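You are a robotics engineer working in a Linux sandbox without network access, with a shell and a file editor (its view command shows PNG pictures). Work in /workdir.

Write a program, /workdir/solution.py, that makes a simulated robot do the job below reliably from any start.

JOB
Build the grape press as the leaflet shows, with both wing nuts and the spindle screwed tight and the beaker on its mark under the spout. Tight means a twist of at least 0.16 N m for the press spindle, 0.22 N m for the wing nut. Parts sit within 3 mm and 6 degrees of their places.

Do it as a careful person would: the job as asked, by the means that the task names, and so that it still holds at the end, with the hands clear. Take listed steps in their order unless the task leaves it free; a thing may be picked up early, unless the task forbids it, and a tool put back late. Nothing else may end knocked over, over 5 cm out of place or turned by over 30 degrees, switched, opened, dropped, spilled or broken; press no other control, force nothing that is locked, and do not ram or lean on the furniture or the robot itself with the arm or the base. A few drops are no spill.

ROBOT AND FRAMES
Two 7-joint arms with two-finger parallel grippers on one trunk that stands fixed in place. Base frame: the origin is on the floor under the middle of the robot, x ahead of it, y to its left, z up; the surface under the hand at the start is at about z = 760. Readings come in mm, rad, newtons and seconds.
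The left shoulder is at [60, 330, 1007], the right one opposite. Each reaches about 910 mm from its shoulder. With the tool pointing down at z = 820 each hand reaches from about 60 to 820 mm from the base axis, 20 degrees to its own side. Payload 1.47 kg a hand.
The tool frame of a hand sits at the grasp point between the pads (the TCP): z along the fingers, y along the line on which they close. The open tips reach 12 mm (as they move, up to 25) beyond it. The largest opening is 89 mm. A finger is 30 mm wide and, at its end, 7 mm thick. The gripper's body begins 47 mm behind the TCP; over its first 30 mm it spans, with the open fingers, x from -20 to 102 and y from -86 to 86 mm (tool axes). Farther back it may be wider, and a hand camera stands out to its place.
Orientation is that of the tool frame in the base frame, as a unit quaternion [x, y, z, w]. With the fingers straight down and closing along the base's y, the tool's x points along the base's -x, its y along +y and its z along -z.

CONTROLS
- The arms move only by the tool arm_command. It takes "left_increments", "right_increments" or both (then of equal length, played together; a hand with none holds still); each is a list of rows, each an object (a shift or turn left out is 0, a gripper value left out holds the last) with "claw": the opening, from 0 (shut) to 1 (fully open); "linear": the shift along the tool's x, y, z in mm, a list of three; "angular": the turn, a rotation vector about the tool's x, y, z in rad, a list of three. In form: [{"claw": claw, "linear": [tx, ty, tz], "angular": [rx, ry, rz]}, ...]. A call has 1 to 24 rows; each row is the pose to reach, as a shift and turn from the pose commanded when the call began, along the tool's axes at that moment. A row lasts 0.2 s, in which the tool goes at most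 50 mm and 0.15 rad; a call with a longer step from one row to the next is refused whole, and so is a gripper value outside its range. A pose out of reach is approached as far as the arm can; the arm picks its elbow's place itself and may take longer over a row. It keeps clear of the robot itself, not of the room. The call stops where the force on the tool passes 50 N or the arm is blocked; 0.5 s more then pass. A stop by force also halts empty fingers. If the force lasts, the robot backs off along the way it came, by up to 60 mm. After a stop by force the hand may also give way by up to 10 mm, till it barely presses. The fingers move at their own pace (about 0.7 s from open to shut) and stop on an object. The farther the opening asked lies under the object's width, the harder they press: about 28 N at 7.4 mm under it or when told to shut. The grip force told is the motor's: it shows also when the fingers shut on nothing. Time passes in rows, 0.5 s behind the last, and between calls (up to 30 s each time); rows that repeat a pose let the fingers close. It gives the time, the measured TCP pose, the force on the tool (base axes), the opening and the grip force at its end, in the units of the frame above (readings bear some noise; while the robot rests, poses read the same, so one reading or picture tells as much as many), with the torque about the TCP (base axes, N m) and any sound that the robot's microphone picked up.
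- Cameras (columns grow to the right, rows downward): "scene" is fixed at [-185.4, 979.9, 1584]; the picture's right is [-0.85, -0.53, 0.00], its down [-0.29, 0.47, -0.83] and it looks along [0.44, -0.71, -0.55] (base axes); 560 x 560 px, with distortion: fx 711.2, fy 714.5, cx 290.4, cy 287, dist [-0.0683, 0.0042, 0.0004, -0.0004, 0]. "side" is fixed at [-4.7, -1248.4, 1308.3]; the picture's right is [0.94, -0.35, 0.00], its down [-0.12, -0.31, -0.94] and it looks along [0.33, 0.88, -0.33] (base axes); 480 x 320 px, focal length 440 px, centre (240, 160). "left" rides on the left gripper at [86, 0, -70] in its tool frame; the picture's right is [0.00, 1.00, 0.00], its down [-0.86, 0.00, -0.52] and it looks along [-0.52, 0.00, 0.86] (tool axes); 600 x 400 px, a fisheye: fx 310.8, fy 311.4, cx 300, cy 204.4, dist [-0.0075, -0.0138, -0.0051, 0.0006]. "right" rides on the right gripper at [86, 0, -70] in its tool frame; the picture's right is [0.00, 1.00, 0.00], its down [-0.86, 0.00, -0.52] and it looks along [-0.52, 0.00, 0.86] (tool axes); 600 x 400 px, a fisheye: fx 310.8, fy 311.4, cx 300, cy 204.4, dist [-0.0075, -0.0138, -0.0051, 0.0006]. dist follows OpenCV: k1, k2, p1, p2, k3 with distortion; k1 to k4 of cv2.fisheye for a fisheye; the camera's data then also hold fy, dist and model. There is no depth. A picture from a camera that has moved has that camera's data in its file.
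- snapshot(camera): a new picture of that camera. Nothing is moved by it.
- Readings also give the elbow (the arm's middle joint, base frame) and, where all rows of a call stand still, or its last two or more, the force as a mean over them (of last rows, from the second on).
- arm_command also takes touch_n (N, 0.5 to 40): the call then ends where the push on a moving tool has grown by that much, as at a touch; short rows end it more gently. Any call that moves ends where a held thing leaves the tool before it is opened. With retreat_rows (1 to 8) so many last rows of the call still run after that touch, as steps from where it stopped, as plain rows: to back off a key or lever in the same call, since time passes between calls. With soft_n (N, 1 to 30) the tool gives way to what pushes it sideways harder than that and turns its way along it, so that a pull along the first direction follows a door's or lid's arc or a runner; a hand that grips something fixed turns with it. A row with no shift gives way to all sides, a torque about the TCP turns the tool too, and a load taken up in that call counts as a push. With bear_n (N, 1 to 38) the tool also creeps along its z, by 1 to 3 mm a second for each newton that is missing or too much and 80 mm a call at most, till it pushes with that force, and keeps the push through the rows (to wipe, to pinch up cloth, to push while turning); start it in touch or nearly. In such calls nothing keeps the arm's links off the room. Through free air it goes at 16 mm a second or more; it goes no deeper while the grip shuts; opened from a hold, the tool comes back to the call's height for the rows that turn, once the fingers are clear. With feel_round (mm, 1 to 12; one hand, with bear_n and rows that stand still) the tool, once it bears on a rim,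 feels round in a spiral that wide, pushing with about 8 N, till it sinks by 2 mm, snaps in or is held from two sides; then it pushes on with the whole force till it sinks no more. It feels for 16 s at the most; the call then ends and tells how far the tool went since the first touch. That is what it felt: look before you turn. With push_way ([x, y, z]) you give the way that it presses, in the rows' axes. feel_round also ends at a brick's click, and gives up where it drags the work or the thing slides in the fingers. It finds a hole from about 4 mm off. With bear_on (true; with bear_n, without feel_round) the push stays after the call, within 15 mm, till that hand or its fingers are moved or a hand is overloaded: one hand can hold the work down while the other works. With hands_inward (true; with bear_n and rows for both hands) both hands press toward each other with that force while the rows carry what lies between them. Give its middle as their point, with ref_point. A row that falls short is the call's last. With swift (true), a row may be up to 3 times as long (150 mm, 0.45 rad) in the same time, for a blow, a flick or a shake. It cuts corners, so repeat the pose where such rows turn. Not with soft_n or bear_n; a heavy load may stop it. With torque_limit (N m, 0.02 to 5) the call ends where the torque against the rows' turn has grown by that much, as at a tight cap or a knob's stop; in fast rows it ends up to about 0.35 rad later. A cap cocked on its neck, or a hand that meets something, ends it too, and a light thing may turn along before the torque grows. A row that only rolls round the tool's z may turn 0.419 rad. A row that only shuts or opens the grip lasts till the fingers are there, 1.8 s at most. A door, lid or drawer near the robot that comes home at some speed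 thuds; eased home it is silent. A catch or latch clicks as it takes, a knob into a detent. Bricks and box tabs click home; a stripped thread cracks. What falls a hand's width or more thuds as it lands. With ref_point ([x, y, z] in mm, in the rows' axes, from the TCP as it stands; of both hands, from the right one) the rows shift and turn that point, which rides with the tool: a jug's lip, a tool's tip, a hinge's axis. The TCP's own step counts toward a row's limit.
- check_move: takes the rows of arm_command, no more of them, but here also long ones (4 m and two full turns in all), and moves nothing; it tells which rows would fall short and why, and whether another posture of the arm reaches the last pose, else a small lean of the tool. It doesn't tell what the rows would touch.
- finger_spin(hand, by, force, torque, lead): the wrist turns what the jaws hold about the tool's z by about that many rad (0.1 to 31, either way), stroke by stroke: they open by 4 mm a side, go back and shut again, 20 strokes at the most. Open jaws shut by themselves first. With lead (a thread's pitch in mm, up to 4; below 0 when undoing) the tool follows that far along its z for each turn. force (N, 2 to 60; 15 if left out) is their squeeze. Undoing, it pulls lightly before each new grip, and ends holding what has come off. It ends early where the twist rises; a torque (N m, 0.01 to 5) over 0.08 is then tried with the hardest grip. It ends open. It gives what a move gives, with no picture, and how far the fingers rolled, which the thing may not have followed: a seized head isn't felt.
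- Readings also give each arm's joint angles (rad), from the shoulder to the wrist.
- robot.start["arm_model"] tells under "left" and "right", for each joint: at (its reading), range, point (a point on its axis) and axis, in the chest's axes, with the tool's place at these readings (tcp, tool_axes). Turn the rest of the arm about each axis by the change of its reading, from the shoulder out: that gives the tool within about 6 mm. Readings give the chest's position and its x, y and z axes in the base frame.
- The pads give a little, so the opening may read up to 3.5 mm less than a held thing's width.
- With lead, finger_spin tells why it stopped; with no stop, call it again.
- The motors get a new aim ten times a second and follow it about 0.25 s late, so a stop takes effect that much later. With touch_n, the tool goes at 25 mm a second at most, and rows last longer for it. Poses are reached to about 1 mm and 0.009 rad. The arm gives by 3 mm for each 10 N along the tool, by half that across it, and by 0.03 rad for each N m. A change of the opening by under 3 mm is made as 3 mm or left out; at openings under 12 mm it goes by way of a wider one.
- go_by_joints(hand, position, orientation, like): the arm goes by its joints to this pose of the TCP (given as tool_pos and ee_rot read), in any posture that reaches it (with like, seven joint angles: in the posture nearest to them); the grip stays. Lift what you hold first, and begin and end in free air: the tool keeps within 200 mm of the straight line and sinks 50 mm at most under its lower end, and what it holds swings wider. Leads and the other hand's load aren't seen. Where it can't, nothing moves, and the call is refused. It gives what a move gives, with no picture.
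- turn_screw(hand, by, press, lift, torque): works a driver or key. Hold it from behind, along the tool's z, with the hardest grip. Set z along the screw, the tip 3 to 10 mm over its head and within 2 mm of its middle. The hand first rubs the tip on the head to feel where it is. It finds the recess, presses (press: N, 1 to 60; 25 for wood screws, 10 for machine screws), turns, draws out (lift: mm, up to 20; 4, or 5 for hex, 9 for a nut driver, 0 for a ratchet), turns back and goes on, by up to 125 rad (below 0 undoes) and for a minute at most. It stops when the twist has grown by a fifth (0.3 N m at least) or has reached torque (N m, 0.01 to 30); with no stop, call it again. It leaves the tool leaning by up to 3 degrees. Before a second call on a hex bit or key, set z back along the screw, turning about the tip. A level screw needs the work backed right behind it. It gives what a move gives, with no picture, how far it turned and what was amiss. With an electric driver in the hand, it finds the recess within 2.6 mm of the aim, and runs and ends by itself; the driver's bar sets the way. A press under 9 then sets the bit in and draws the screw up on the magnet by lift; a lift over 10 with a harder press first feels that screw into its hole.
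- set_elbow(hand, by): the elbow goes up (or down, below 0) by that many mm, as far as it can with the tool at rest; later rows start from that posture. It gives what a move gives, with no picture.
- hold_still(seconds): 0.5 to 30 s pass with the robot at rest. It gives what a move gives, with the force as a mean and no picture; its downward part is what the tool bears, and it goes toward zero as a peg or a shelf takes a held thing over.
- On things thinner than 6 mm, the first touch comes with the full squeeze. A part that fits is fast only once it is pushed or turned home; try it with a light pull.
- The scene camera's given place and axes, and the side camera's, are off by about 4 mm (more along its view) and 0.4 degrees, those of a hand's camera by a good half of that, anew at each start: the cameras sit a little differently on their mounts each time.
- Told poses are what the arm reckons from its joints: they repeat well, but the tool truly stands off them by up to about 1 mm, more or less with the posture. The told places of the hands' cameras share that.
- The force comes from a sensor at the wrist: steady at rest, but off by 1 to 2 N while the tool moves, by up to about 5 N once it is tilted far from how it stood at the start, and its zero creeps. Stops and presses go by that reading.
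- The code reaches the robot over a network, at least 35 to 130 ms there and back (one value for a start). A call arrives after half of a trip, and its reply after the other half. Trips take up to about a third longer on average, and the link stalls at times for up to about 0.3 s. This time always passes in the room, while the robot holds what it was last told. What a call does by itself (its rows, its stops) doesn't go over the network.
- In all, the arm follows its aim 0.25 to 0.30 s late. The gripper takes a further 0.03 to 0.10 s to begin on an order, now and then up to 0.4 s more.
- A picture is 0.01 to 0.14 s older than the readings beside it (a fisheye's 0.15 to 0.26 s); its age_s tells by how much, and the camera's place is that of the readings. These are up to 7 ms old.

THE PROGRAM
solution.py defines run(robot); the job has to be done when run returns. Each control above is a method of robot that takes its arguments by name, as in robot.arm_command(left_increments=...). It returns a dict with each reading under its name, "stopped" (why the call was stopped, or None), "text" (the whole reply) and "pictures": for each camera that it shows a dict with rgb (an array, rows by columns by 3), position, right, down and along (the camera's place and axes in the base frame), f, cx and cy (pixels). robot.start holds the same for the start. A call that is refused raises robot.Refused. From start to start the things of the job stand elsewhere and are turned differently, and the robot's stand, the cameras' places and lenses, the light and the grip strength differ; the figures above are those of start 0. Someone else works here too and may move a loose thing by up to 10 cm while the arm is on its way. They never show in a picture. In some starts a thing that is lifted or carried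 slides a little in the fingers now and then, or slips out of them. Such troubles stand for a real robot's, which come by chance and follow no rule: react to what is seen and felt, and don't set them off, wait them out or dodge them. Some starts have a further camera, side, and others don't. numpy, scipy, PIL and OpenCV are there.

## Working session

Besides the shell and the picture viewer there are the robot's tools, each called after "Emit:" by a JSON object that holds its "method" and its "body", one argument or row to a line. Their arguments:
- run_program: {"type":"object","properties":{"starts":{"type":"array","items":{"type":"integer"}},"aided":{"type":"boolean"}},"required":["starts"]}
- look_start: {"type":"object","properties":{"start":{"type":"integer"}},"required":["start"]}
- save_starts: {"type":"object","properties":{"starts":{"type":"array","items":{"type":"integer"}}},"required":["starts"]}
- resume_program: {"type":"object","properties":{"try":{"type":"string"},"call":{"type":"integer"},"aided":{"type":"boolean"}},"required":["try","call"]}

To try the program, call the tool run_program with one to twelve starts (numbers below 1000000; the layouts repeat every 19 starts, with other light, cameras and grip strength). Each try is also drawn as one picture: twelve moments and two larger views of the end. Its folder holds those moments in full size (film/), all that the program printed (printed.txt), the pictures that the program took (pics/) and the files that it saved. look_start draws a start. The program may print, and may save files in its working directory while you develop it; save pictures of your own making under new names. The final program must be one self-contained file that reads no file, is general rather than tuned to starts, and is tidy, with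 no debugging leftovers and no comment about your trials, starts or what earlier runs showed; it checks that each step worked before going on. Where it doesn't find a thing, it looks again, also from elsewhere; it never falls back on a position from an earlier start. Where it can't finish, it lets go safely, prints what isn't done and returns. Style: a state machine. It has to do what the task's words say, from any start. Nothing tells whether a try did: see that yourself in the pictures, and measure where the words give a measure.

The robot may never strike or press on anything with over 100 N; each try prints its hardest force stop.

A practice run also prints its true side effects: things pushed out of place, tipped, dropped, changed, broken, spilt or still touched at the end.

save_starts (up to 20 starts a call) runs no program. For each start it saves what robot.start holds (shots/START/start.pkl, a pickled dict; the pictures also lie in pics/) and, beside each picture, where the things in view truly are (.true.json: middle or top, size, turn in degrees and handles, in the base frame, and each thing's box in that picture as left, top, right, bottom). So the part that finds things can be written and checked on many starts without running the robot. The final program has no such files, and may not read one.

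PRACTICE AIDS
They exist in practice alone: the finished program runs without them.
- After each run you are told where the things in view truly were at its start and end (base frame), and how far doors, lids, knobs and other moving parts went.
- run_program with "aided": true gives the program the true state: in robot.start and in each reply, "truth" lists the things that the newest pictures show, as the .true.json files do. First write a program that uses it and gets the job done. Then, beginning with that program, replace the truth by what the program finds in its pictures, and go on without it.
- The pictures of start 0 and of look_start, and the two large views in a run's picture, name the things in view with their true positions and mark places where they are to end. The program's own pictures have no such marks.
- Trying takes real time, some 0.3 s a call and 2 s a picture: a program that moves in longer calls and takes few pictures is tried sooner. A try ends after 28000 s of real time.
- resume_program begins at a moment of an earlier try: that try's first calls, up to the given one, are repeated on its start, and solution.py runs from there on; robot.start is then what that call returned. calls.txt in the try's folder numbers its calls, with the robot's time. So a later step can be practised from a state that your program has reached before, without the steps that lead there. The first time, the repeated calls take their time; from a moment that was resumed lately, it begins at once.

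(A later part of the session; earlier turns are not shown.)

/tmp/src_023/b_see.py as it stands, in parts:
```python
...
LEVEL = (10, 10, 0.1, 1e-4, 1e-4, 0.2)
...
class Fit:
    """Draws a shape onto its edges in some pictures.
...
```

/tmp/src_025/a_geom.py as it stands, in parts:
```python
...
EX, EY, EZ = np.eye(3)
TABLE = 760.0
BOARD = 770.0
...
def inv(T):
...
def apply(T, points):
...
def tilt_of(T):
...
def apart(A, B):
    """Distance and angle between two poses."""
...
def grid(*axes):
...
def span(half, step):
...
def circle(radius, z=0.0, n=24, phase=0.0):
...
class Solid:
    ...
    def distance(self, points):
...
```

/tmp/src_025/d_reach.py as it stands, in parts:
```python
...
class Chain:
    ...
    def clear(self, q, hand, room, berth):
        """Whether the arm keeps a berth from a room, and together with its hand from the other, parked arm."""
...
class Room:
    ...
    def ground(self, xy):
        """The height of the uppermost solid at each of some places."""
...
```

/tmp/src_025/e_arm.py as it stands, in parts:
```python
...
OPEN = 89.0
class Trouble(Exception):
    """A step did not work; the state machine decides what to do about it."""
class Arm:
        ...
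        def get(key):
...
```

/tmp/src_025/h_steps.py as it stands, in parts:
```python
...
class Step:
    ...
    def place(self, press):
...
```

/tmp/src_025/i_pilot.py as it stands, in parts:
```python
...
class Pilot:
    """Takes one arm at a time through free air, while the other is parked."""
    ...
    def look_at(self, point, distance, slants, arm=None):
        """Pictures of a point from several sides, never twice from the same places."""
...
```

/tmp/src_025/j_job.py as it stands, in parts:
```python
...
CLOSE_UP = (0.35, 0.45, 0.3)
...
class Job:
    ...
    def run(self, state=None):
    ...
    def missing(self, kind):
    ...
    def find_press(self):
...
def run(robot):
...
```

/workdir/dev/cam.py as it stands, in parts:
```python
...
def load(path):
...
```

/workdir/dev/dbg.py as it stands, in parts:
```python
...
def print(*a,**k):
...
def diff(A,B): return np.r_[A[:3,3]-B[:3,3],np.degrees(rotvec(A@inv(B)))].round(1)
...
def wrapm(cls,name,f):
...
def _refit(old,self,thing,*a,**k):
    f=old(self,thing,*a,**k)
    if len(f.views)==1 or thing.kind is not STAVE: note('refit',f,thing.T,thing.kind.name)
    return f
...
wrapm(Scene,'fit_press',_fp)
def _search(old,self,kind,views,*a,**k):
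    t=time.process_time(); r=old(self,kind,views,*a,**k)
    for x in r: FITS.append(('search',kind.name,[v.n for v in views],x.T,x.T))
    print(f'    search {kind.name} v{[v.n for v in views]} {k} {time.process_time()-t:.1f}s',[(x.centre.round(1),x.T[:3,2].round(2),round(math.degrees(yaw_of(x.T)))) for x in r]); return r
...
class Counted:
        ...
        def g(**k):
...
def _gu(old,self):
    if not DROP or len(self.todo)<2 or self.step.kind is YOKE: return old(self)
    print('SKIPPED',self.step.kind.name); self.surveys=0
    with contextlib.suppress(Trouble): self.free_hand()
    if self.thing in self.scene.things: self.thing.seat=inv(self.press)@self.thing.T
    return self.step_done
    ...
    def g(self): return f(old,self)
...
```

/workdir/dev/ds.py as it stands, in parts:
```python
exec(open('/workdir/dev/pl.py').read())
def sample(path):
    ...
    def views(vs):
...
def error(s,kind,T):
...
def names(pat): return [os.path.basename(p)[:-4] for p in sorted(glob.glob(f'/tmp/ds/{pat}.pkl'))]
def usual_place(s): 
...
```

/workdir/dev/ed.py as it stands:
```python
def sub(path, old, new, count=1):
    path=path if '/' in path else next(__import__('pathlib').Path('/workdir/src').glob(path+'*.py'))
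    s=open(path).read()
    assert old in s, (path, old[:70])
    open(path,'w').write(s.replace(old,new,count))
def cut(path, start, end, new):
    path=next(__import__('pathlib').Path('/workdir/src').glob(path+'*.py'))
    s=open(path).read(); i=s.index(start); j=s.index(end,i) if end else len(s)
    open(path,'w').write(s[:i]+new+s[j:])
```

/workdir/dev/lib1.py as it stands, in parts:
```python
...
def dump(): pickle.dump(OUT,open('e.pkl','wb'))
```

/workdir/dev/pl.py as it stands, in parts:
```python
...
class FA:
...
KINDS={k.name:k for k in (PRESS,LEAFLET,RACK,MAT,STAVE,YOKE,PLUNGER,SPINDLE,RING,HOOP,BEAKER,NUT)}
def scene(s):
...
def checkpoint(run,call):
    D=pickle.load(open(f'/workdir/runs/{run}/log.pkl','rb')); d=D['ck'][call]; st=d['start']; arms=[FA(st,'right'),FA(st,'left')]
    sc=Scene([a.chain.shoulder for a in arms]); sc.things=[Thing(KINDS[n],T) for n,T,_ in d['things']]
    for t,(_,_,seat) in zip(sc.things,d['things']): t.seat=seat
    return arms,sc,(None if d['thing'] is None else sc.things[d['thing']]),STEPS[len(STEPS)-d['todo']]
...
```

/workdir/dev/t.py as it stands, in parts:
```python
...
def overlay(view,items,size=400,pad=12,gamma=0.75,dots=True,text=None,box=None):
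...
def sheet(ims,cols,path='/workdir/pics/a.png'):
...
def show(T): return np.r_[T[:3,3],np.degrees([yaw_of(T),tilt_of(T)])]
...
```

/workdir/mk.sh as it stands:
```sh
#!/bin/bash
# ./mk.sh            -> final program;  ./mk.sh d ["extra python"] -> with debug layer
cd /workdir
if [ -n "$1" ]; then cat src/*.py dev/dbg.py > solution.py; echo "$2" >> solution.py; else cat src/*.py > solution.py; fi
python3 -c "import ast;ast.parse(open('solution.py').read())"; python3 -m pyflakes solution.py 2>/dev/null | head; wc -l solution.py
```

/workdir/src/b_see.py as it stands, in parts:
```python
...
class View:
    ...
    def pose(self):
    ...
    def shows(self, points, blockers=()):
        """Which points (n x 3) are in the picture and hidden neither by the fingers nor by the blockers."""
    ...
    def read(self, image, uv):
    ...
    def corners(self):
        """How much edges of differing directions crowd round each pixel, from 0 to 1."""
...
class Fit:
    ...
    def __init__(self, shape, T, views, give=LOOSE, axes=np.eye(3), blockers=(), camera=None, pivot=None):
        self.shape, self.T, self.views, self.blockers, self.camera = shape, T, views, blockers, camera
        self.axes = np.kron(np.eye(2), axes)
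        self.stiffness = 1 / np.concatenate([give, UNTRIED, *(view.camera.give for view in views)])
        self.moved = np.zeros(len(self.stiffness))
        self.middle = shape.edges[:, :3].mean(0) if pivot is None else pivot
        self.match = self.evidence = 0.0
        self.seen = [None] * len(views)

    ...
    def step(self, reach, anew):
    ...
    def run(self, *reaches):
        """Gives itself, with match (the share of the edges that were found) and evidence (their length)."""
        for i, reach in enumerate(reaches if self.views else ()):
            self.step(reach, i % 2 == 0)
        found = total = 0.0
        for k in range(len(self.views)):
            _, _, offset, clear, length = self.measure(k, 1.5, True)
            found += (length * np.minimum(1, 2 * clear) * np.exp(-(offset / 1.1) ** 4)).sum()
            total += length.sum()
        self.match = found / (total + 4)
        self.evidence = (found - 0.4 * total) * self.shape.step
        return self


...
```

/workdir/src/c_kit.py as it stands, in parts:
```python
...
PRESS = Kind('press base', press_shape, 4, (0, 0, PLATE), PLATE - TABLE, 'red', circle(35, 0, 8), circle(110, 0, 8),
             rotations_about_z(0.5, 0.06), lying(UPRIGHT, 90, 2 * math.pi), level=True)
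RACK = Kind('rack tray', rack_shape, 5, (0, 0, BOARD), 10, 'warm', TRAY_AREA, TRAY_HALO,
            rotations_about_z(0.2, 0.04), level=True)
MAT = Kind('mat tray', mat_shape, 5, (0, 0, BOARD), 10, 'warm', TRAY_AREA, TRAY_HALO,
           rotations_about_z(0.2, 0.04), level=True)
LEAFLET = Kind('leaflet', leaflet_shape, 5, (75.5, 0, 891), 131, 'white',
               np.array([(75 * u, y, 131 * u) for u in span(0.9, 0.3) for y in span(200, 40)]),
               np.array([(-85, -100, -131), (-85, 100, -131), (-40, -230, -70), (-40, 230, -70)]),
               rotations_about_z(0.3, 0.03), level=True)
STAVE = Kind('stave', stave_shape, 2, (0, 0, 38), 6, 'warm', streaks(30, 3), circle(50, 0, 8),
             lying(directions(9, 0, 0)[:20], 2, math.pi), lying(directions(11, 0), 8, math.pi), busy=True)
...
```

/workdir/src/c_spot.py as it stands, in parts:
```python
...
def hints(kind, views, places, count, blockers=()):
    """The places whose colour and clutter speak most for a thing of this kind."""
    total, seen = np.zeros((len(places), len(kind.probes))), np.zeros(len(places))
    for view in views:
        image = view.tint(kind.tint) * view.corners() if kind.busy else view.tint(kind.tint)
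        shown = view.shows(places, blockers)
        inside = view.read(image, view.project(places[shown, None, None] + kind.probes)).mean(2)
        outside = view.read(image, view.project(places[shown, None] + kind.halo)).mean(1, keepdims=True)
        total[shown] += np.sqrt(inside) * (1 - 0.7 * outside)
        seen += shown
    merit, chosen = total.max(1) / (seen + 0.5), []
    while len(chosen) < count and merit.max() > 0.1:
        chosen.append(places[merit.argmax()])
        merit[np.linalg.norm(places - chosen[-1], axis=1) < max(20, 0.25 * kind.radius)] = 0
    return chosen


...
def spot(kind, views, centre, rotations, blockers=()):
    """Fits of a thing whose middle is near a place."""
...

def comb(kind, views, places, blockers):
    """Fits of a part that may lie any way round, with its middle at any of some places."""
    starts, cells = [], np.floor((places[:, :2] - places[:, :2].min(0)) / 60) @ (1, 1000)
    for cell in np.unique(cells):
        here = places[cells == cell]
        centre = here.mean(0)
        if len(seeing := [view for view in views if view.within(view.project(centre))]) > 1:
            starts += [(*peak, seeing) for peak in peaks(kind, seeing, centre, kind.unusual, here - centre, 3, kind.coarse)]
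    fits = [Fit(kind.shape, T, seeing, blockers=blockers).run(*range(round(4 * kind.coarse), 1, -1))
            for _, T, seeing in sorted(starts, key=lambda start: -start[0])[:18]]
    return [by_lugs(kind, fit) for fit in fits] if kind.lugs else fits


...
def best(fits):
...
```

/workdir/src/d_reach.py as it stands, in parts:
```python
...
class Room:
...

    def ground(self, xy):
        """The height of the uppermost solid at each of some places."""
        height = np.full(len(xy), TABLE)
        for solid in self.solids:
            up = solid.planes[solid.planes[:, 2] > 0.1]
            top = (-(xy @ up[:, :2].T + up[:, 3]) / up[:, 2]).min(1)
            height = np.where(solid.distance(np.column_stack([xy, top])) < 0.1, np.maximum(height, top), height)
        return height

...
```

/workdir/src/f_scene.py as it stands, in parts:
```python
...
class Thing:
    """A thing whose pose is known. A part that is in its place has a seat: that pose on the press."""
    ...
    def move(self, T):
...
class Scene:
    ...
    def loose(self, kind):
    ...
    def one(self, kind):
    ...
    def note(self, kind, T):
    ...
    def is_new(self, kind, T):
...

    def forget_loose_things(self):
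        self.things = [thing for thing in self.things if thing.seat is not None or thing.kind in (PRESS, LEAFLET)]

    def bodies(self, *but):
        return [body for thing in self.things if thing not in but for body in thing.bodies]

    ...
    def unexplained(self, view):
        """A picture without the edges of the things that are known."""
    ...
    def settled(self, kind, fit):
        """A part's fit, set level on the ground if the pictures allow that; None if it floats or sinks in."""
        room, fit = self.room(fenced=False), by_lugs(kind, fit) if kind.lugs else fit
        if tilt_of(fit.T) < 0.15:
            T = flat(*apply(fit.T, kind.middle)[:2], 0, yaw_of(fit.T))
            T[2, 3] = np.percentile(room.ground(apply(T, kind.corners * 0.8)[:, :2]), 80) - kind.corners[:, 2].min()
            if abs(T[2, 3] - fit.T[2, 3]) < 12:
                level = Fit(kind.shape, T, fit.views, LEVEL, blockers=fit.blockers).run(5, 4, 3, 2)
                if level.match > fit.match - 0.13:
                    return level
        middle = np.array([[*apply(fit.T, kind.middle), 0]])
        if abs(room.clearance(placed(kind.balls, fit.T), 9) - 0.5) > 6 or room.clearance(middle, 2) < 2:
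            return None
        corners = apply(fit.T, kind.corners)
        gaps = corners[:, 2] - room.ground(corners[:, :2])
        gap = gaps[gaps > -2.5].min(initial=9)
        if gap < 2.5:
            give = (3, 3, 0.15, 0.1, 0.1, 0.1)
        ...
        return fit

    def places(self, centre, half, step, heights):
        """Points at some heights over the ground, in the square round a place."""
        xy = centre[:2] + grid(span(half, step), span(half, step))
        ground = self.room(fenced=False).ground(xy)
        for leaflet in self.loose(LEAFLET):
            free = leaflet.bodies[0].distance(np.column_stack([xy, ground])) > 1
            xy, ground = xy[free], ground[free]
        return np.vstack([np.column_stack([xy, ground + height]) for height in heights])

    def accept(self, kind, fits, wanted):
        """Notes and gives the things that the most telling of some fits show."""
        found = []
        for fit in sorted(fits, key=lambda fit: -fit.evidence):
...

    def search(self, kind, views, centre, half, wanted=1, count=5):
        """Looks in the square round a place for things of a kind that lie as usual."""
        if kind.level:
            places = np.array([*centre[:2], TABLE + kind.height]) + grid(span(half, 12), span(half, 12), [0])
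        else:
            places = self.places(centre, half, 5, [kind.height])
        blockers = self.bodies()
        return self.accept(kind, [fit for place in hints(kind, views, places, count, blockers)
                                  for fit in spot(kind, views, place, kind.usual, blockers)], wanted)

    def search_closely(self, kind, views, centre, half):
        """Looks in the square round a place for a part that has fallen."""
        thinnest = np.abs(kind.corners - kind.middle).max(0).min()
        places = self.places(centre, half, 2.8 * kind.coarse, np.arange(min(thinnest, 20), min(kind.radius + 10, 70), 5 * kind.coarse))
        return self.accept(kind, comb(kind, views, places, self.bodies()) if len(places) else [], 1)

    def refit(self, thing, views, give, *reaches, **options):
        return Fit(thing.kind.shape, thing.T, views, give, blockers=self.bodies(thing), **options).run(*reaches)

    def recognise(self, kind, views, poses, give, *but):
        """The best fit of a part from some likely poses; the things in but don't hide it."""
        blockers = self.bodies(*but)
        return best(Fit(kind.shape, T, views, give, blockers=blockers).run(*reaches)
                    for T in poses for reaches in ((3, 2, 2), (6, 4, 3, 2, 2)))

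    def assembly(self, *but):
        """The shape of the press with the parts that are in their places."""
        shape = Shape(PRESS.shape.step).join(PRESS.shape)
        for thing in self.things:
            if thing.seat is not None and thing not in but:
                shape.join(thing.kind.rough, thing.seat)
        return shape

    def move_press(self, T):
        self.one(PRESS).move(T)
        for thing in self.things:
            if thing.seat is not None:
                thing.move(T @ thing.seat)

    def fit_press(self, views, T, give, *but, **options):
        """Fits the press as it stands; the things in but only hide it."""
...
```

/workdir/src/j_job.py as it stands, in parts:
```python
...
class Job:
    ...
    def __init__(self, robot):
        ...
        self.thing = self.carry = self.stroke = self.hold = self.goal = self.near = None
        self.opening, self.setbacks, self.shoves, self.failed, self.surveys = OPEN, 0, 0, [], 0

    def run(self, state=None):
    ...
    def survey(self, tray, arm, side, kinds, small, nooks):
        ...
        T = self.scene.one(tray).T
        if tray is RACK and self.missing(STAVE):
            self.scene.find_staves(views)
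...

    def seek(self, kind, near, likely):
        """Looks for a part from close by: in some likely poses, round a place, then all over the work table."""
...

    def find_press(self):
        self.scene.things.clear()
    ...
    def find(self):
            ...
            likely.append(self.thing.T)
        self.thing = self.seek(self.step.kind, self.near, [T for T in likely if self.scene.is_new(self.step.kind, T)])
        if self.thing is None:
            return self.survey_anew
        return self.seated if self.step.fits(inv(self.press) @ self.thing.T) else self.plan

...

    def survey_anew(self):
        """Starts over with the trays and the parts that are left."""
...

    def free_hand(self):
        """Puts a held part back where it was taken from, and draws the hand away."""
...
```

View /workdir/pics/a.png

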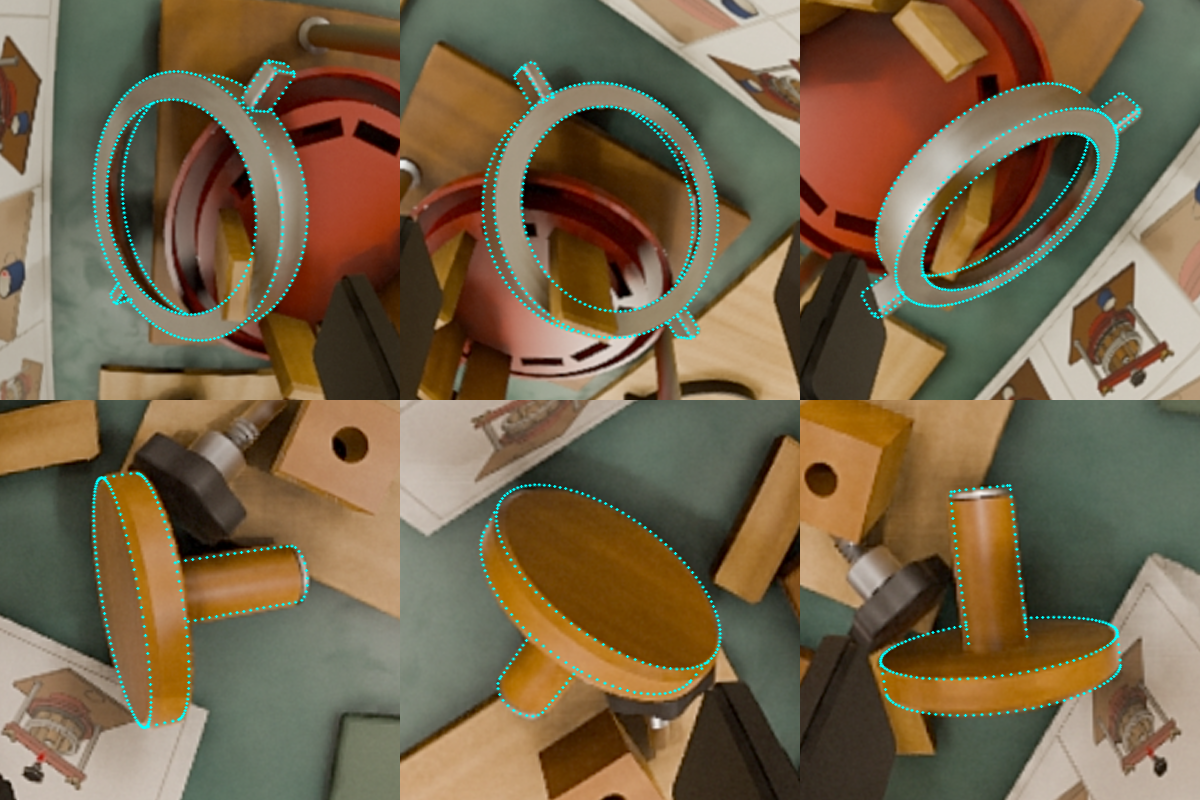

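```bash
cd /workdir; cat > /tmp/v5.py <<'E'
exec(open('/workdir/dev/ds.py').read())
ims=[]
for name in names(sys.argv[1]):
    s,sc,kind,A,B=sample(name); t=time.time(); F=[sc.unexplained(v) for v in A]
    _acc=Scene.accept; L=[]
    sc.accept=lambda kind,fits,w:L.extend(sorted(fits,key=lambda f:-f.evidence)) or []
    sc.search_closely(kind,F,s['near'],150); t1=time.time()-t; t=time.time(); C=L[:]; L.clear(); sc.search(kind,F,s['near'],130)
    f=C[0]; far=[g for g in C if math.dist(apply(g.T,kind.middle),apply(f.T,kind.middle))>20]
    tell=lambda l:'%.2f/%.0f'%(l[0].match,l[0].evidence) if l else '-'
    print(name,'comb',tell(C),'other',tell(far),'%.0fs'%t1,'hint',tell(L),L and '%.0f'%math.dist(apply(L[0].T,kind.middle),apply(f.T,kind.middle)),'%.0fs'%(time.time()-t),bool(sc.settled(kind,f)),flush=True)
    ims.append(overlay(f.views[0],[(kind.shape,f.T)],size=200,pad=20,text=name[:5]))
sheet(ims,8,sys.argv[2])
E
OPENBLAS_NUM_THREADS=1 timeout -s INT 570 python3 /tmp/v5.py '*nut' pics/a.png > /tmp/o0 2>&1 &  OPENBLAS_NUM_THREADS=1 timeout -s INT 570 python3 /tmp/v5.py '*spindle' pics/b.png > /tmp/o1 2>&1;  OPENBLAS_NUM_THREADS=1 timeout -s INT 400 python3 /tmp/v1.py '7[2579]*stave' 0 > /tmp/o2; wait; cat /tmp/o0 /tmp/o1 /tmp/o2; python3 -c "
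import cv2,numpy as np
cv2.imwrite('pics/a.png',np.vstack([cv2.imread('pics/a.png'),cv2.imread('pics/b.png')]))"
```

```text
71_06_nut comb 0.86/282 other 0.42/8 16s hint 0.86/282 0 3s True
71_07_nut comb 0.80/224 other 0.39/0 15s hint 0.79/222 0 3s True
72_10_nut comb 0.34/-25 other 0.33/-27 18s hint 0.27/-37 122 3s False
72_11_nut comb 0.64/133 other 0.50/33 18s hint 0.65/135 0 4s True
74_08_nut comb 0.66/158 other 0.34/-25 16s hint 0.66/158 0 3s True
74_09_nut comb 0.67/173 other 0.34/-26 17s hint 0.67/174 0 3s True
75_13_nut comb 0.34/-23 other 0.26/-48 18s hint 0.47/22 113 3s True
75_14_nut comb 0.73/215 other 0.28/-59 17s hint 0.73/215 0 3s True
76_10_nut comb 0.61/113 other 0.70/103 17s hint 0.61/113 0 4s True
76_11_nut comb 0.71/188 other 0.59/91 18s hint 0.72/188 0 4s True
77_10_nut comb 0.72/192 other 0.32/-36 17s hint 0.72/190 0 3s True
77_11_nut comb 0.74/214 other 0.69/183 17s hint 0.75/217 0 3s True
78_11_nut comb 0.62/135 other 0.36/-21 16s hint 0.62/136 0 4s True
78_12_nut comb 0.41/6 other 0.36/-9 17s hint 0.44/21 23 3s True
79_11_nut comb 0.74/214 other 0.37/-8 15s hint 0.74/212 0 3s True
79_12_nut comb 0.74/212 other 0.40/0 17s hint 0.73/209 0 3s True
71_08_spindle comb 0.74/225 other 0.43/17 9s hint 0.74/223 0 2s True
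72_12_spindle comb 0.69/190 other 0.40/4 11s hint 0.70/198 0 2s True
74_10_spindle comb 0.65/103 other 0.35/-27 10s hint 0.65/109 4 2s True
75_15_spindle comb 0.68/178 other 0.45/27 12s hint 0.70/187 0 3s True
76_12_spindle comb 0.39/-1 other 0.36/-15 13s hint 0.26/-88 107 2s False
78_13_spindle comb 0.53/69 other 0.25/-13 12s hint 0.54/77 0 3s True
79_13_spindle comb 0.39/-1 other 0.35/-13 11s hint 0.63/129 149 2s False
72_00_stave | 1 g0.85/378 b0.45/44 (16s) | 1 g0.78/337 b0.45/27 (17s)
72_04_stave | 1 g0.79/378 b0.34/-36 (16s) | 1 g0.80/378 b0.46/50 (17s)
75_04_stave | 1 g0.82/419 b0.39/-3 (16s) | 1 g0.83/402 b0.41/10 (16s)
77_00_stave | 1 g0.74/230 b0.42/24 (18s) | none g- b0.42/19 (19s)
77_05_stave | 0 g0.87/374 b0.58/88 (16s) | 0 g0.88/385 b0.59/110 (17s)
79_01_stave | 2 g0.77/341 b0.36/-14 (17s) | 1 g0.84/465 b0.51/63 (12s)
79_06_stave | 1 g0.87/349 b0.44/33 (16s) | 1 g0.85/289 b0.55/105 (15s)
```

View /workdir/pics/a.png

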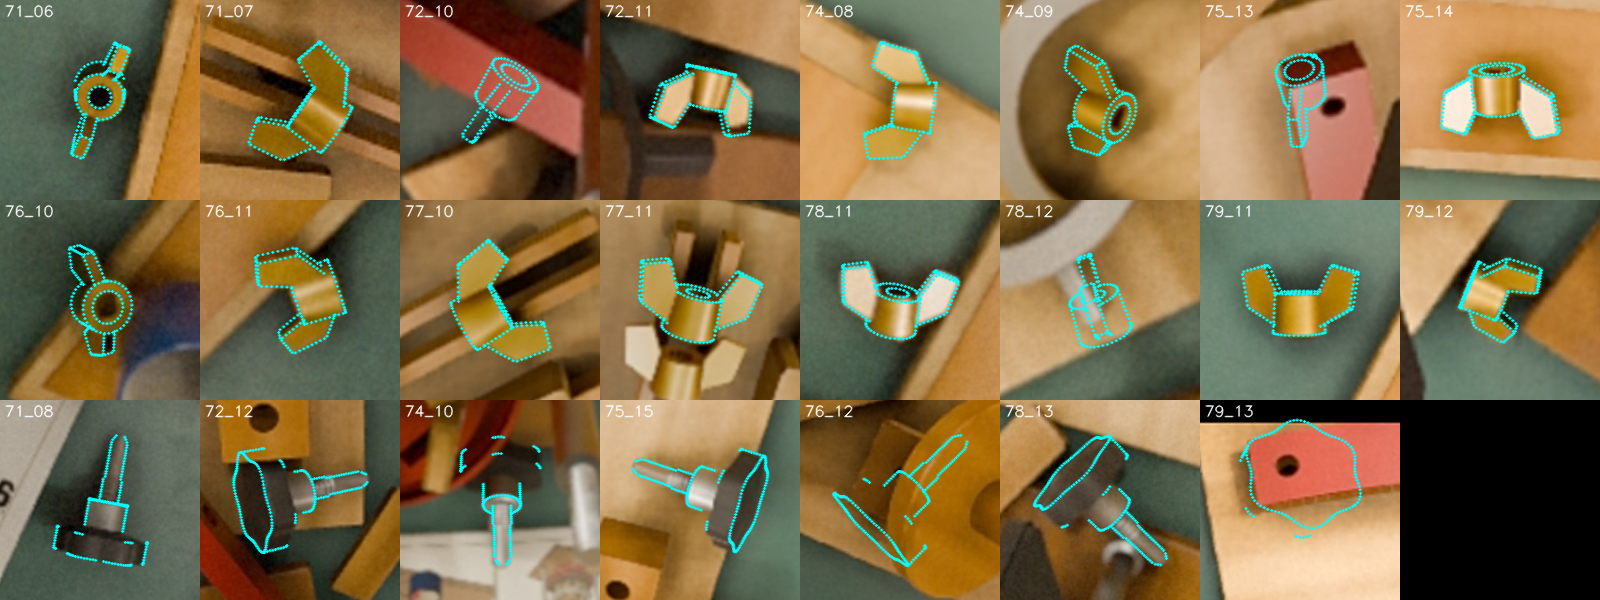

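```bash
cd /workdir; cat > /tmp/v6.py <<'E'
exec(open('/workdir/dev/ds.py').read())
R={}
N=names('*')[int(sys.argv[1])::2]
for name in N:
    s,sc,kind,A,B=sample(name)
    if len(A)<2: continue
    for th in sc.things:
        if th.seat is not None or th.kind in (PRESS,LEAFLET): continue
        seeing=sum(v.shows(th.centre[None]+EZ*(2 if th.kind.level else 0),sc.bodies(th))[0] for v in A); d=math.dist(th.centre[:2],s['near'][:2])
        if d>260: continue
        f=sc.refit(th,A,(2,2,.3,1e-3,1e-3,.02) if th.kind.level else (1.5,1.5,.5,.01,.01,.05),4,3,2)
        e=error(s,th.kind,th.T) if not th.kind.level else np.nan
        R.setdefault(th.kind.name,[]).append((name,seeing,d,f.match,f.evidence,e,apart(f.T,th.T)[0]))
        if th.kind is STAVE and d<200 and hash(name)%3==0:
            T=th.T@pose((0,26,0)); f=Fit(STAVE.shape,T,A,(1.5,1.5,.5,.01,.01,.05),blockers=sc.bodies(th)).run(4,3,2)
            R.setdefault('ghost',[]).append((name,seeing,d,f.match,f.evidence,26,0))
pickle.dump(R,open(f'/tmp/r{sys.argv[1]}.pkl','wb'))
E
for k in 0 1; do OPENBLAS_NUM_THREADS=1 timeout -s INT 570 python3 /tmp/v6.py $k & done; wait; cat > /tmp/v7.py <<'E'
import pickle,numpy as np
np.set_printoptions(suppress=True,precision=2,linewidth=200)
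A,B=[pickle.load(open(f'/tmp/r{k}.pkl','rb')) for k in (0,1)]
for k in A:
    L=A[k]+B.get(k,[]); X=np.array([r[1:] for r in L],float)
    for tag,m in (('ok',~(X[:,4]>4)),('moved',X[:,4]>4)):
        m=m&(X[:,1]<200)
        if m.any(): print(k,tag,m.sum(),'match',np.percentile(X[m,2],(0,3,10,50,90,100)),'ev',np.percentile(X[m,3],(0,3,10,50,90,100)).round(0),'shift',np.percentile(X[m,5],(50,90,100)))
E
python3 /tmp/v7.py
```

```text
rack tray ok 61 match [0.67 0.7  0.73 0.8  0.86 0.88] ev [1670. 1912. 2220. 2848. 3653. 4493.] shift [0.82 1.58 2.07]
stave ok 138 match [0.38 0.58 0.66 0.76 0.82 0.86] ev [ -8.  52. 112. 213. 263. 309.] shift [0.72 1.61 2.21]
ghost moved 79 match [0.   0.2  0.22 0.31 0.4  0.45] ev [-121. -102.  -88.  -38.    3.   33.] shift [0. 0. 0.]
yoke ok 44 match [0.6  0.72 0.77 0.89 0.95 0.98] ev [ 226.  544.  630.  791. 1110. 1288.] shift [0.88 1.32 2.05]
mat tray ok 26 match [0.58 0.62 0.65 0.77 0.87 0.95] ev [ 671.  715.  952. 1354. 1652. 1816.] shift [0.85 1.11 1.31]
top ring ok 7 match [0.86 0.86 0.86 0.88 0.9  0.91] ev [ 922.  948. 1008. 1135. 1256. 1302.] shift [1.18 1.49 1.62]
spindle ok 28 match [0.1  0.13 0.21 0.64 0.7  0.84] ev [-189. -168. -114.  123.  181.  225.] shift [1.39 2.61 4.17]
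beaker ok 12 match [0.62 0.63 0.64 0.73 0.79 0.8 ] ev [177. 187. 216. 351. 420. 513.] shift [0.58 0.65 0.72]
wing nut ok 11 match [0.18 0.32 0.65 0.7  0.78 0.79] ev [-133.  -66.   91.  169.  226.  226.] shift [0.6  1.13 1.29]
plunger ok 11 match [0.69 0.69 0.7  0.76 0.77 0.79] ev [253. 278. 338. 402. 490. 497.] shift [1.07 1.34 1.43]
```

```bash
cd /workdir; cat > /tmp/e5.py <<'E'
exec(open('/workdir/dev/ed.py').read())
sub('b_',"self.match = self.evidence = 0.0","self.match = self.evidence = self.length = 0.0")
sub('b_',"""        \"\"\"Gives itself, with match (the share of the edges that were found) and evidence (their length).\"\"\"
""","""        \"\"\"Gives itself, with length (of the edges in view), match (the share that was found) and evidence.\"\"\"
""")
sub('b_',"""        self.match = found / (total + 4)
        self.evidence = (found - 0.4 * total) * self.shape.step
""","""        self.length, self.match = total * self.shape.step, found / (total + 4)
        self.evidence = (found - 0.4 * total) * self.shape.step
""")
sub('c_spot',"key=lambda start: -start[0])[:18]]","key=lambda start: -start[0])[:30]]")
cut('f_',"    def forget_loose_things","    def bodies","")
cut('f_',"    def accept(self","    def refit",'''    def search(self, kind, views, centre, half, wanted=1, count=5):
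        """Looks in the square round a place for things of a kind that lie as usual. Notes and gives them."""
        if kind.level:
            places = np.array([*centre[:2], TABLE + kind.height]) + grid(span(half, 12), span(half, 12), [0])
        else:
            places = self.places(centre, half, 5, [kind.height])
        found = []
        for fit in self.telling(kind, guess(kind, views, places, count, self.bodies())):
            if len(found) < wanted and (fit := fit if kind.level else self.settled(kind, fit)):
                found.append(self.note(kind, fit.T))
        return found

    def search_closely(self, kind, views, centre, half):
        """The fit of a part that is not yet known and may lie any way round in the square about a place; or None."""
        views, blockers = [self.unexplained(view) for view in views], self.bodies()
        thinnest = np.abs(kind.corners - kind.middle).max(0).min()
        heights = np.arange(min(thinnest, 20), min(kind.radius + 10, 70), 5 * kind.coarse)
        fits = guess(kind, views, self.places(centre, half, 5, [kind.height]), 5, blockers)
        fits += comb(kind, views, self.places(centre, half, 2.8 * kind.coarse, heights), blockers)
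        return next(self.telling(kind, fits), None)

    def telling(self, kind, fits):
        """Those of some fits that show a new thing, the clearest first."""
        for fit in sorted(fits, key=lambda fit: -fit.evidence):
            if fit.match > kind.sure and len(fit.views) > 1 and self.is_new(kind, fit.T):
                yield fit

    def review(self, views):
        """Follows the trays and the loose parts that some pictures show. Forgets and gives those that are gone."""
        parts = [thing for thing in self.things if thing.seat is None and not thing.kind.level]
        for tray in (self.one(RACK), self.one(MAT)):
            fit = self.refit(tray, views, LEVEL, 5, 4, 3, 2)
            if fit.length > 1500 and fit.match < 0.55:
                fit = best([fit, *spot(tray.kind, views, tray.centre, tray.kind.usual @ tray.T[:3, :3], fit.blockers)])
            change = fit.T @ inv(tray.T)
            if fit.length > 1500 and fit.match > 0.6 and np.dot(apart(fit.T, tray.T), (1, 100)) > 3:
                for thing in [tray, *(part for part in parts if tray.bodies[0].distance(part.centre * (1, 1, 0) + EZ * 765) < 0)]:
                    thing.move(change @ thing.T)
        fits = [self.refit(part, views, (1.5, 1.5, 0.5, 0.01, 0.01, 0.05), 4, 3, 2) for part in parts]
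        gone = [part for part, fit in zip(parts, fits) if fit.length > 5 * part.kind.radius and fit.match < 0.47]
        self.things = [thing for thing in self.things if thing not in gone]
        return gone

''')
sub('c_spot',"def comb(",'''def guess(kind, views, places, count, blockers):
    """Fits of a thing that lies as usual, at the most promising of some places."""
    return [fit for place in hints(kind, views, places, count, blockers)
            for fit in spot(kind, views, place, kind.usual, blockers)]


def comb(''')
cut('j_',"    def seek(","    def find_press(",'''    def inspect(self, kind, point):
        """Pictures of a place from close by. What they show to have moved is followed."""
        views = self.pilot.look_at(point, 200 + kind.radius, CLOSE_UP)
        for thing in self.scene.review(views) if len(views) > 1 else ():
            if fit := self.scene.search_closely(thing.kind, views, thing.centre, 90):
                self.scene.note(thing.kind, (self.scene.settled(thing.kind, fit) or fit).T)
        return views

    def confirm(self, kind, views, poses):
        """Notes and gives a part if the pictures show it in one of some poses."""
        poses = [T for T in poses if self.scene.is_new(kind, T)]
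        if not poses or len(views) < 2:
            return None
        fit = self.scene.recognise(kind, views, poses, (3, 3, 3, 0.1, 0.1, 0.1))
        if fit.match < kind.sure + 0.03:
            return None
        if kind.lugs or not self.step.fits(inv(self.press) @ fit.T):
            fit = self.scene.settled(kind, fit) or fit
        return self.scene.note(kind, fit.T)

    def seek(self, kind, near, likely):
        """Looks for a part: in some likely poses, round a place, then all over the work table."""
        tiles = apply(self.press, grid((-110, 70), span(540, 180), [BOARD]))
        for tile in (near, *sorted(tiles, key=lambda tile: math.dist(tile, near))):
            views = self.inspect(kind, tile)
            if self.missing(kind) < 1:
                return self.scene.loose(kind)[-1]
            thing = self.confirm(kind, views, [T for T in likely if math.dist(T[:2, 3], tile[:2]) < 130])
            if not thing and (fit := self.scene.search_closely(kind, views, tile, 140)):
                thing = self.confirm(kind, self.inspect(kind, apply(fit.T, kind.middle)), [fit.T])
            if thing:
                return thing
        return None

''')
sub('j_',"""        self.thing = self.seek(self.step.kind, self.near, [T for T in likely if self.scene.is_new(self.step.kind, T)])
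        if self.thing is None:
            return self.survey_anew
""","""        self.thing = self.seek(self.step.kind, self.near, likely)
        if self.thing is None:
            if self.scene.loose(self.step.kind):
                return self.plan
            self.setbacks += 3
            raise Trouble('it is nowhere to be seen')
""")
cut('j_',"    def survey_anew","    def free_hand","")
sub('j_',"""        self.opening, self.setbacks, self.shoves, self.failed, self.surveys = OPEN, 0, 0, [], 0
""","""        self.opening, self.setbacks, self.shoves, self.failed = OPEN, 0, 0, []
""")
sub('j_',"if tray is RACK and self.missing(STAVE):","if tray is RACK:")
E
python3 /tmp/e5.py; sed -n '30,60p' dev/pl.py; cat > /tmp/v8.py <<'E'
exec(open('/workdir/dev/pl.py').read())
for run in sys.argv[1:]:
    D=pickle.load(open(f'/workdir/runs/{run}/log.pkl','rb'))
    for call in (sorted(D['ck'])[4],sorted(D['ck'])[-8]):
        d=D['ck'][call]; arms=[FA(d['start'],n) for n in('right','left')]; sc=Scene([a.chain.shoulder for a in arms])
        sc.things=[Thing(KINDS[n],T) for n,T,_ in d['things']]
        for a in arms: a.q=a.chain.parking; a.look=lambda:1
        p=Pilot(arms,sc); p.travel=lambda *a:None; P=sc.one(PRESS).T; t=time.time()
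        print(run,call,[len(p.look_at(x,240,CLOSE_UP)) for x in apply(P,grid((-110,70,130),span(540,180),[BOARD]))],[len(p.look_at(x,240,CLOSE_UP)) for x in apply(P,circle(75,790,8))],'%.0fs'%(time.time()-t))
E
OPENBLAS_NUM_THREADS=1 python3 /tmp/v8.py 023_start33 023_start36 023_start45
```

```text
                if h and t: r['p']=[(bool(pl.posture(a,*h)),bool(pl.posture(a,*t[::-1]))) for a in arms]
            break
    for k,r in list(seen.items())[:n]: print(k,r)
def checkpoint(run,call):
    D=pickle.load(open(f'/workdir/runs/{run}/log.pkl','rb')); d=D['ck'][call]; st=d['start']; arms=[FA(st,'right'),FA(st,'left')]
    sc=Scene([a.chain.shoulder for a in arms]); sc.things=[Thing(KINDS[n],T) for n,T,_ in d['things']]
    for t,(_,_,seat) in zip(sc.things,d['things']): t.seat=seat
    return arms,sc,(None if d['thing'] is None else sc.things[d['thing']]),STEPS[len(STEPS)-d['todo']]
def tell(c): return c and '%s w%.0f c%.2f/%.2f %.0f>%.0f %s tip z %.1f'%(c.arm.name,c.grip.width,c.cost,c.grip.cost,np.degrees(lean(c.thing.T@c.grip.T)),np.degrees(lean(c.goal@c.grip.T)),'final' if c.place.final else 'PERCH',apply(c.thing.T@c.grip.T,EZ*finger_tip(c.grip.width))[2])
023_start33 96 [3, 3, 3, 3, 3, 3, 3, 3, 3, 3, 1, 3, 3, 3, 3, 3, 3, 3, 3, 3, 3] [0, 0, 0, 0, 0, 0, 0, 0] 3s
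023_start33 553 [3, 3, 3, 3, 3, 3, 3, 3, 3, 3, 1, 3, 3, 3, 3, 3, 3, 3, 3, 3, 3] [0, 0, 0, 0, 0, 0, 0, 0] 3s
023_start36 96 [3, 3, 3, 3, 3, 3, 3, 3, 3, 3, 1, 3, 3, 3, 2, 3, 3, 3, 2, 3, 2] [0, 0, 0, 0, 0, 0, 0, 0] 4s
023_start36 467 [3, 3, 3, 3, 3, 3, 3, 3, 3, 3, 1, 3, 3, 3, 2, 3, 3, 3, 2, 3, 2] [0, 0, 0, 0, 0, 0, 0, 0] 5s
023_start45 95 [3, 3, 3, 3, 3, 3, 3, 3, 3, 3, 1, 3, 3, 3, 3, 3, 3, 3, 3, 3, 3] [0, 0, 0, 0, 0, 0, 0, 0] 4s
023_start45 746 [3, 3, 3, 3, 3, 3, 3, 3, 3, 3, 1, 3, 3, 3, 3, 3, 3, 3, 3, 3, 3] [0, 0, 0, 0, 0, 0, 0, 0] 4s
```

```bash
cd /workdir; cat > /tmp/e6.py <<'E'
exec(open('/workdir/dev/ed.py').read())
sub('d_','''    def ground(self, xy):
        """The height of the uppermost solid at each of some places."""''','''    def ground(self, xy, ceiling=np.inf):
        """The height of the uppermost solid, under a ceiling, at each of some places."""''')
sub('d_',"""            height = np.where(solid.distance(np.column_stack([xy, top])) < 0.1, np.maximum(height, top), height)
""","""            over = (solid.distance(np.column_stack([xy, top])) < 0.1) & (top < ceiling)
            height = np.where(over, np.maximum(height, top), height)
""")
cut('f_',"    def places(self","    def search(self",'''    def places(self, centre, half, step, heights):
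        """Points at some heights over whatever a part may lie on, in the square round a place."""
        xy, room = centre[:2] + grid(span(half, step), span(half, step)), self.room(fenced=False)
        xy = xy[self.one(LEAFLET).bodies[0].distance(np.column_stack([xy, np.full(len(xy), BOARD)])) > 1]
        floors = np.unique(np.vstack([np.column_stack([xy, room.ground(xy, ceiling)])
                                      for ceiling in (800, 900, np.inf)]), axis=0)
        return np.vstack([floors + EZ * height for height in heights])

''')
sub('f_',"""        corners = apply(fit.T, kind.corners)
        gaps = corners[:, 2] - room.ground(corners[:, :2])
""","""        corners = apply(fit.T, kind.corners)
        gaps = corners[:, 2] - room.ground(corners[:, :2], ceiling)
""")
sub('f_',"""        if tilt_of(fit.T) < 0.15:
""","""        ceiling = apply(fit.T, kind.corners)[:, 2].max() + 10
        if tilt_of(fit.T) < 0.15:
""")
sub('f_',"""            T[2, 3] = np.percentile(room.ground(apply(T, kind.corners * 0.8)[:, :2]), 80) - kind.corners[:, 2].min()
""","""            ground = room.ground(apply(T, kind.corners * 0.8)[:, :2], ceiling)
            T[2, 3] = np.percentile(ground, 80) - kind.corners[:, 2].min()
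""")
sub('c_spot',"""    while len(chosen) < count and merit.max() > 0.1:""","""    while len(chosen) < count and merit.max(initial=0) > 0.1:""")
sub('c_spot',"np.floor((places[:, :2] - places[:, :2].min(0)) / 60) @ (1, 1000)","np.floor(places / (60, 60, 120) - (0, 0, 0.3)) @ (1, 1e3, 1e6)")
sub('j_',"""        views = self.pilot.look_at(point, 200 + kind.radius, CLOSE_UP)
        for thing in self.scene.review""","""        top = self.scene.room(fenced=False).ground(point[None, :2], 900)[0]
        views = self.pilot.look_at(np.array([*point[:2], max(point[2], top)]), 200 + kind.radius, CLOSE_UP)
        for thing in self.scene.review""")
sub('/workdir/dev/dbg.py',"def _search(old","""def _sc(old,self,kind,views,*a):
    t=time.process_time(); f=old(self,kind,views,*a)
    if f: FITS.append(('closely',kind.name,[v.n for v in views],f.T,f.T))
    print(f'    closely {kind.name} v{[v.n for v in views]} {time.process_time()-t:.1f}s',f and (round(f.match,2),round(f.evidence),apply(f.T,kind.middle).round(1),f.T[:3,2].round(2))); return f
wrapm(Scene,'search_closely',_sc)
def _rv(old,self,views):
    b={t:t.T for t in self.things}; g=old(self,views)
    for t in g: print('    gone',t.kind.name,t.centre.round(0))
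    for t in b:
        if t.kind.level and t.T is not b[t]: print('    tray moved',diff(t.T,b[t]))
    return g
wrapm(Scene,'review',_rv)
def _search(old""")
sub('/workdir/dev/dbg.py',"if len(f.views)==1 or thing.kind is not STAVE:","if len(f.views)==1:")
sub('/workdir/dev/dbg.py',"; self.surveys=0","")
E
python3 /tmp/e6.py; cat > /tmp/v1.py <<'E'
exec(open('/workdir/dev/ds.py').read())
N=[n for p in sys.argv[1].split(',') for n in names(p)]
if len(sys.argv)>2: N=N[int(sys.argv[2])::2]
for name in N:
    s,sc,kind,A,B=sample(name)
    if usual_place(s): continue
    views,c=(B,s['aim']) if len(B)>1 else (A,s['near'])
    t=time.time(); g=sc.review(views); t1=time.time()-t; f=sc.search_closely(kind,views,c,140)
    print(name,[x.kind.name for x in g],f and '%.0f %.2f/%.0f'%(error(s,kind,f.T),f.match,f.evidence),'%.0f/%.0fs'%(t1,time.time()-t),end='; ',flush=True)
E
for k in 0 1; do OPENBLAS_NUM_THREADS=1 timeout -s INT 570 python3 /tmp/v1.py '*' $k > /tmp/o$k 2>&1 & done; wait; cat /tmp/o0 /tmp/o1 | cut -c1-3000; cat dev/drops.py
```

```text
71_00_stave [] 1 0.73/364 1/23s; 71_06_nut [] nan 0.86/282 0/20s; 71_08_spindle [] nan 0.74/225 0/12s; 72_00_stave ['spindle'] 1 0.79/338 1/18s; 72_04_stave ['spindle'] 1 0.80/378 0/19s; 72_10_nut ['spindle'] None 0/25s; 72_12_spindle [] nan 0.70/198 0/16s; 73_00_stave ['spindle'] 2 0.77/343 1/19s; 74_00_stave [] 1 0.61/167 1/27s; 74_03_stave [] 1 0.71/294 1/26s; 74_09_nut [] nan 0.67/174 0/21s; 75_08_stave [] 1 0.82/244 0/19s; 75_14_nut [] nan 0.73/215 0/20s; 76_03_stave [] 2 0.76/369 0/21s; 76_11_nut [] nan 0.72/188 0/22s; 77_01_stave [] 0 0.83/294 1/22s; 77_04_stave [] 1 0.78/286 1/22s; 77_08_plunger [] 1 0.72/481 0/6s; 77_10_nut [] nan 0.72/192 0/23s; 78_05_stave ['stave'] 2 0.76/299 0/20s; 78_09_plunger [] 0 0.79/536 0/6s; 78_12_nut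 [] None 0/28s; 79_01_stave [] 1 0.84/464 0/19s; 79_06_stave [] 1 0.85/289 0/20s; 79_12_nut [] nan 0.74/211 0/26s; 71_05_yoke [] 0 0.94/1131 0/18s; 71_07_nut [] nan 0.80/224 0/19s; 72_03_stave [] 1 0.73/310 1/23s; 72_05_stave [] 1 0.84/376 0/18s; 72_09_yoke ['spindle'] 1 0.92/1002 0/16s; 72_11_nut ['spindle'] nan 0.60/111 0/26s; 73_03_stave ['spindle'] 1 0.78/347 0/18s; 74_06_plunger [] None 0/6s; 74_08_nut [] nan 0.66/158 0/22s; 74_10_spindle [] nan 0.65/109 0/19s; 75_04_stave [] 1 0.82/400 1/22s; 75_09_hoop [] 0 0.70/905 0/12s; 75_11_plunger [] 1 0.64/313 0/6s; 75_13_nut [] nan 0.53/36 0/25s; 75_15_spindle [] nan 0.70/187 0/17s; 76_01_stave [] 2 0.73/342 1/19s; 76_08_plunger ['spindle'] 1 0.74/526 0/5s; 76_10_nut ['wing nut'] nan 0.73/192 0/22s; 76_12_spindle [] None 0/17s; 77_00_stave [] None 1/22s; 77_05_stave [] 1 0.88/385 0/19s; 77_07_ring ['wing nut'] 1 0.74/994 0/13s; 77_11_nut [] nan 0.75/217 0/23s; 78_04_stave [] 2 0.77/341 1/21s; 78_11_nut [] nan 0.62/136 0/21s; 78_13_spindle [] nan 0.54/77 0/15s; 79_05_stave [] 1 0.81/397 0/17s; 79_09_plunger [] 2 0.57/188 0/5s; 79_11_nut [] nan 0.74/214 0/20s; 79_13_spindle [] nan 0.63/129 0/15s; 
import re,glob,sys,itertools
for d in sorted(glob.glob(f'/workdir/runs/{sys.argv[1]}*')):
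    out=[]; cur=None; call=0
    for l in open(d+'/log.txt'):
        m=re.match(r'\[(\d+) ',l)
        if m: call=int(m.group(1))
        if '===' in l: cur=[f'{call}',l.split('===')[1].strip()]; out.append(cur)
        elif cur is None: continue
        elif l.startswith('DROP'): cur.append('DROP'+re.sub(r'[ .]+',',',l[l.index('['):].strip()))
        elif l.startswith('SKIP'): cur.append('SKIP')
        elif re.match(r'[a-z]',l) and ': ' in l: cur.append('!'+l.split(', ')[1].split(':')[0]+':'+l.split(': ')[1].strip().replace('the ','').replace('it is ','')[:16])
        elif m and l.split()[3] in('shove','survey_anew'): cur.append(l.split()[3])
        elif re.match(r'    (left|right) w',l): w=l.split(); cur.append(f'{call}{w[0][0]}{w[1]}{w[4][0]}')
    print(d[-2:],'last',call)
    for c in out:
        if any(x[0] in '!DS' for x in c): print('   ',' '.join(k+(f'*{n}' if (n:=len(list(g)))>1 else '') for k,g in itertools.groupby(c))[:int(sys.argv[2]) if len(sys.argv)>2 else 330])
```

```bash
cd /workdir; ./mk.sh d "DROP={'stave':0.25,'lower hoop':0.5,'top ring':0.5,'plunger':0.5,'yoke':0.35,'wing nut':0.6,'spindle':0.6,'beaker':0.6}"
```

```text
2491 solution.py
```

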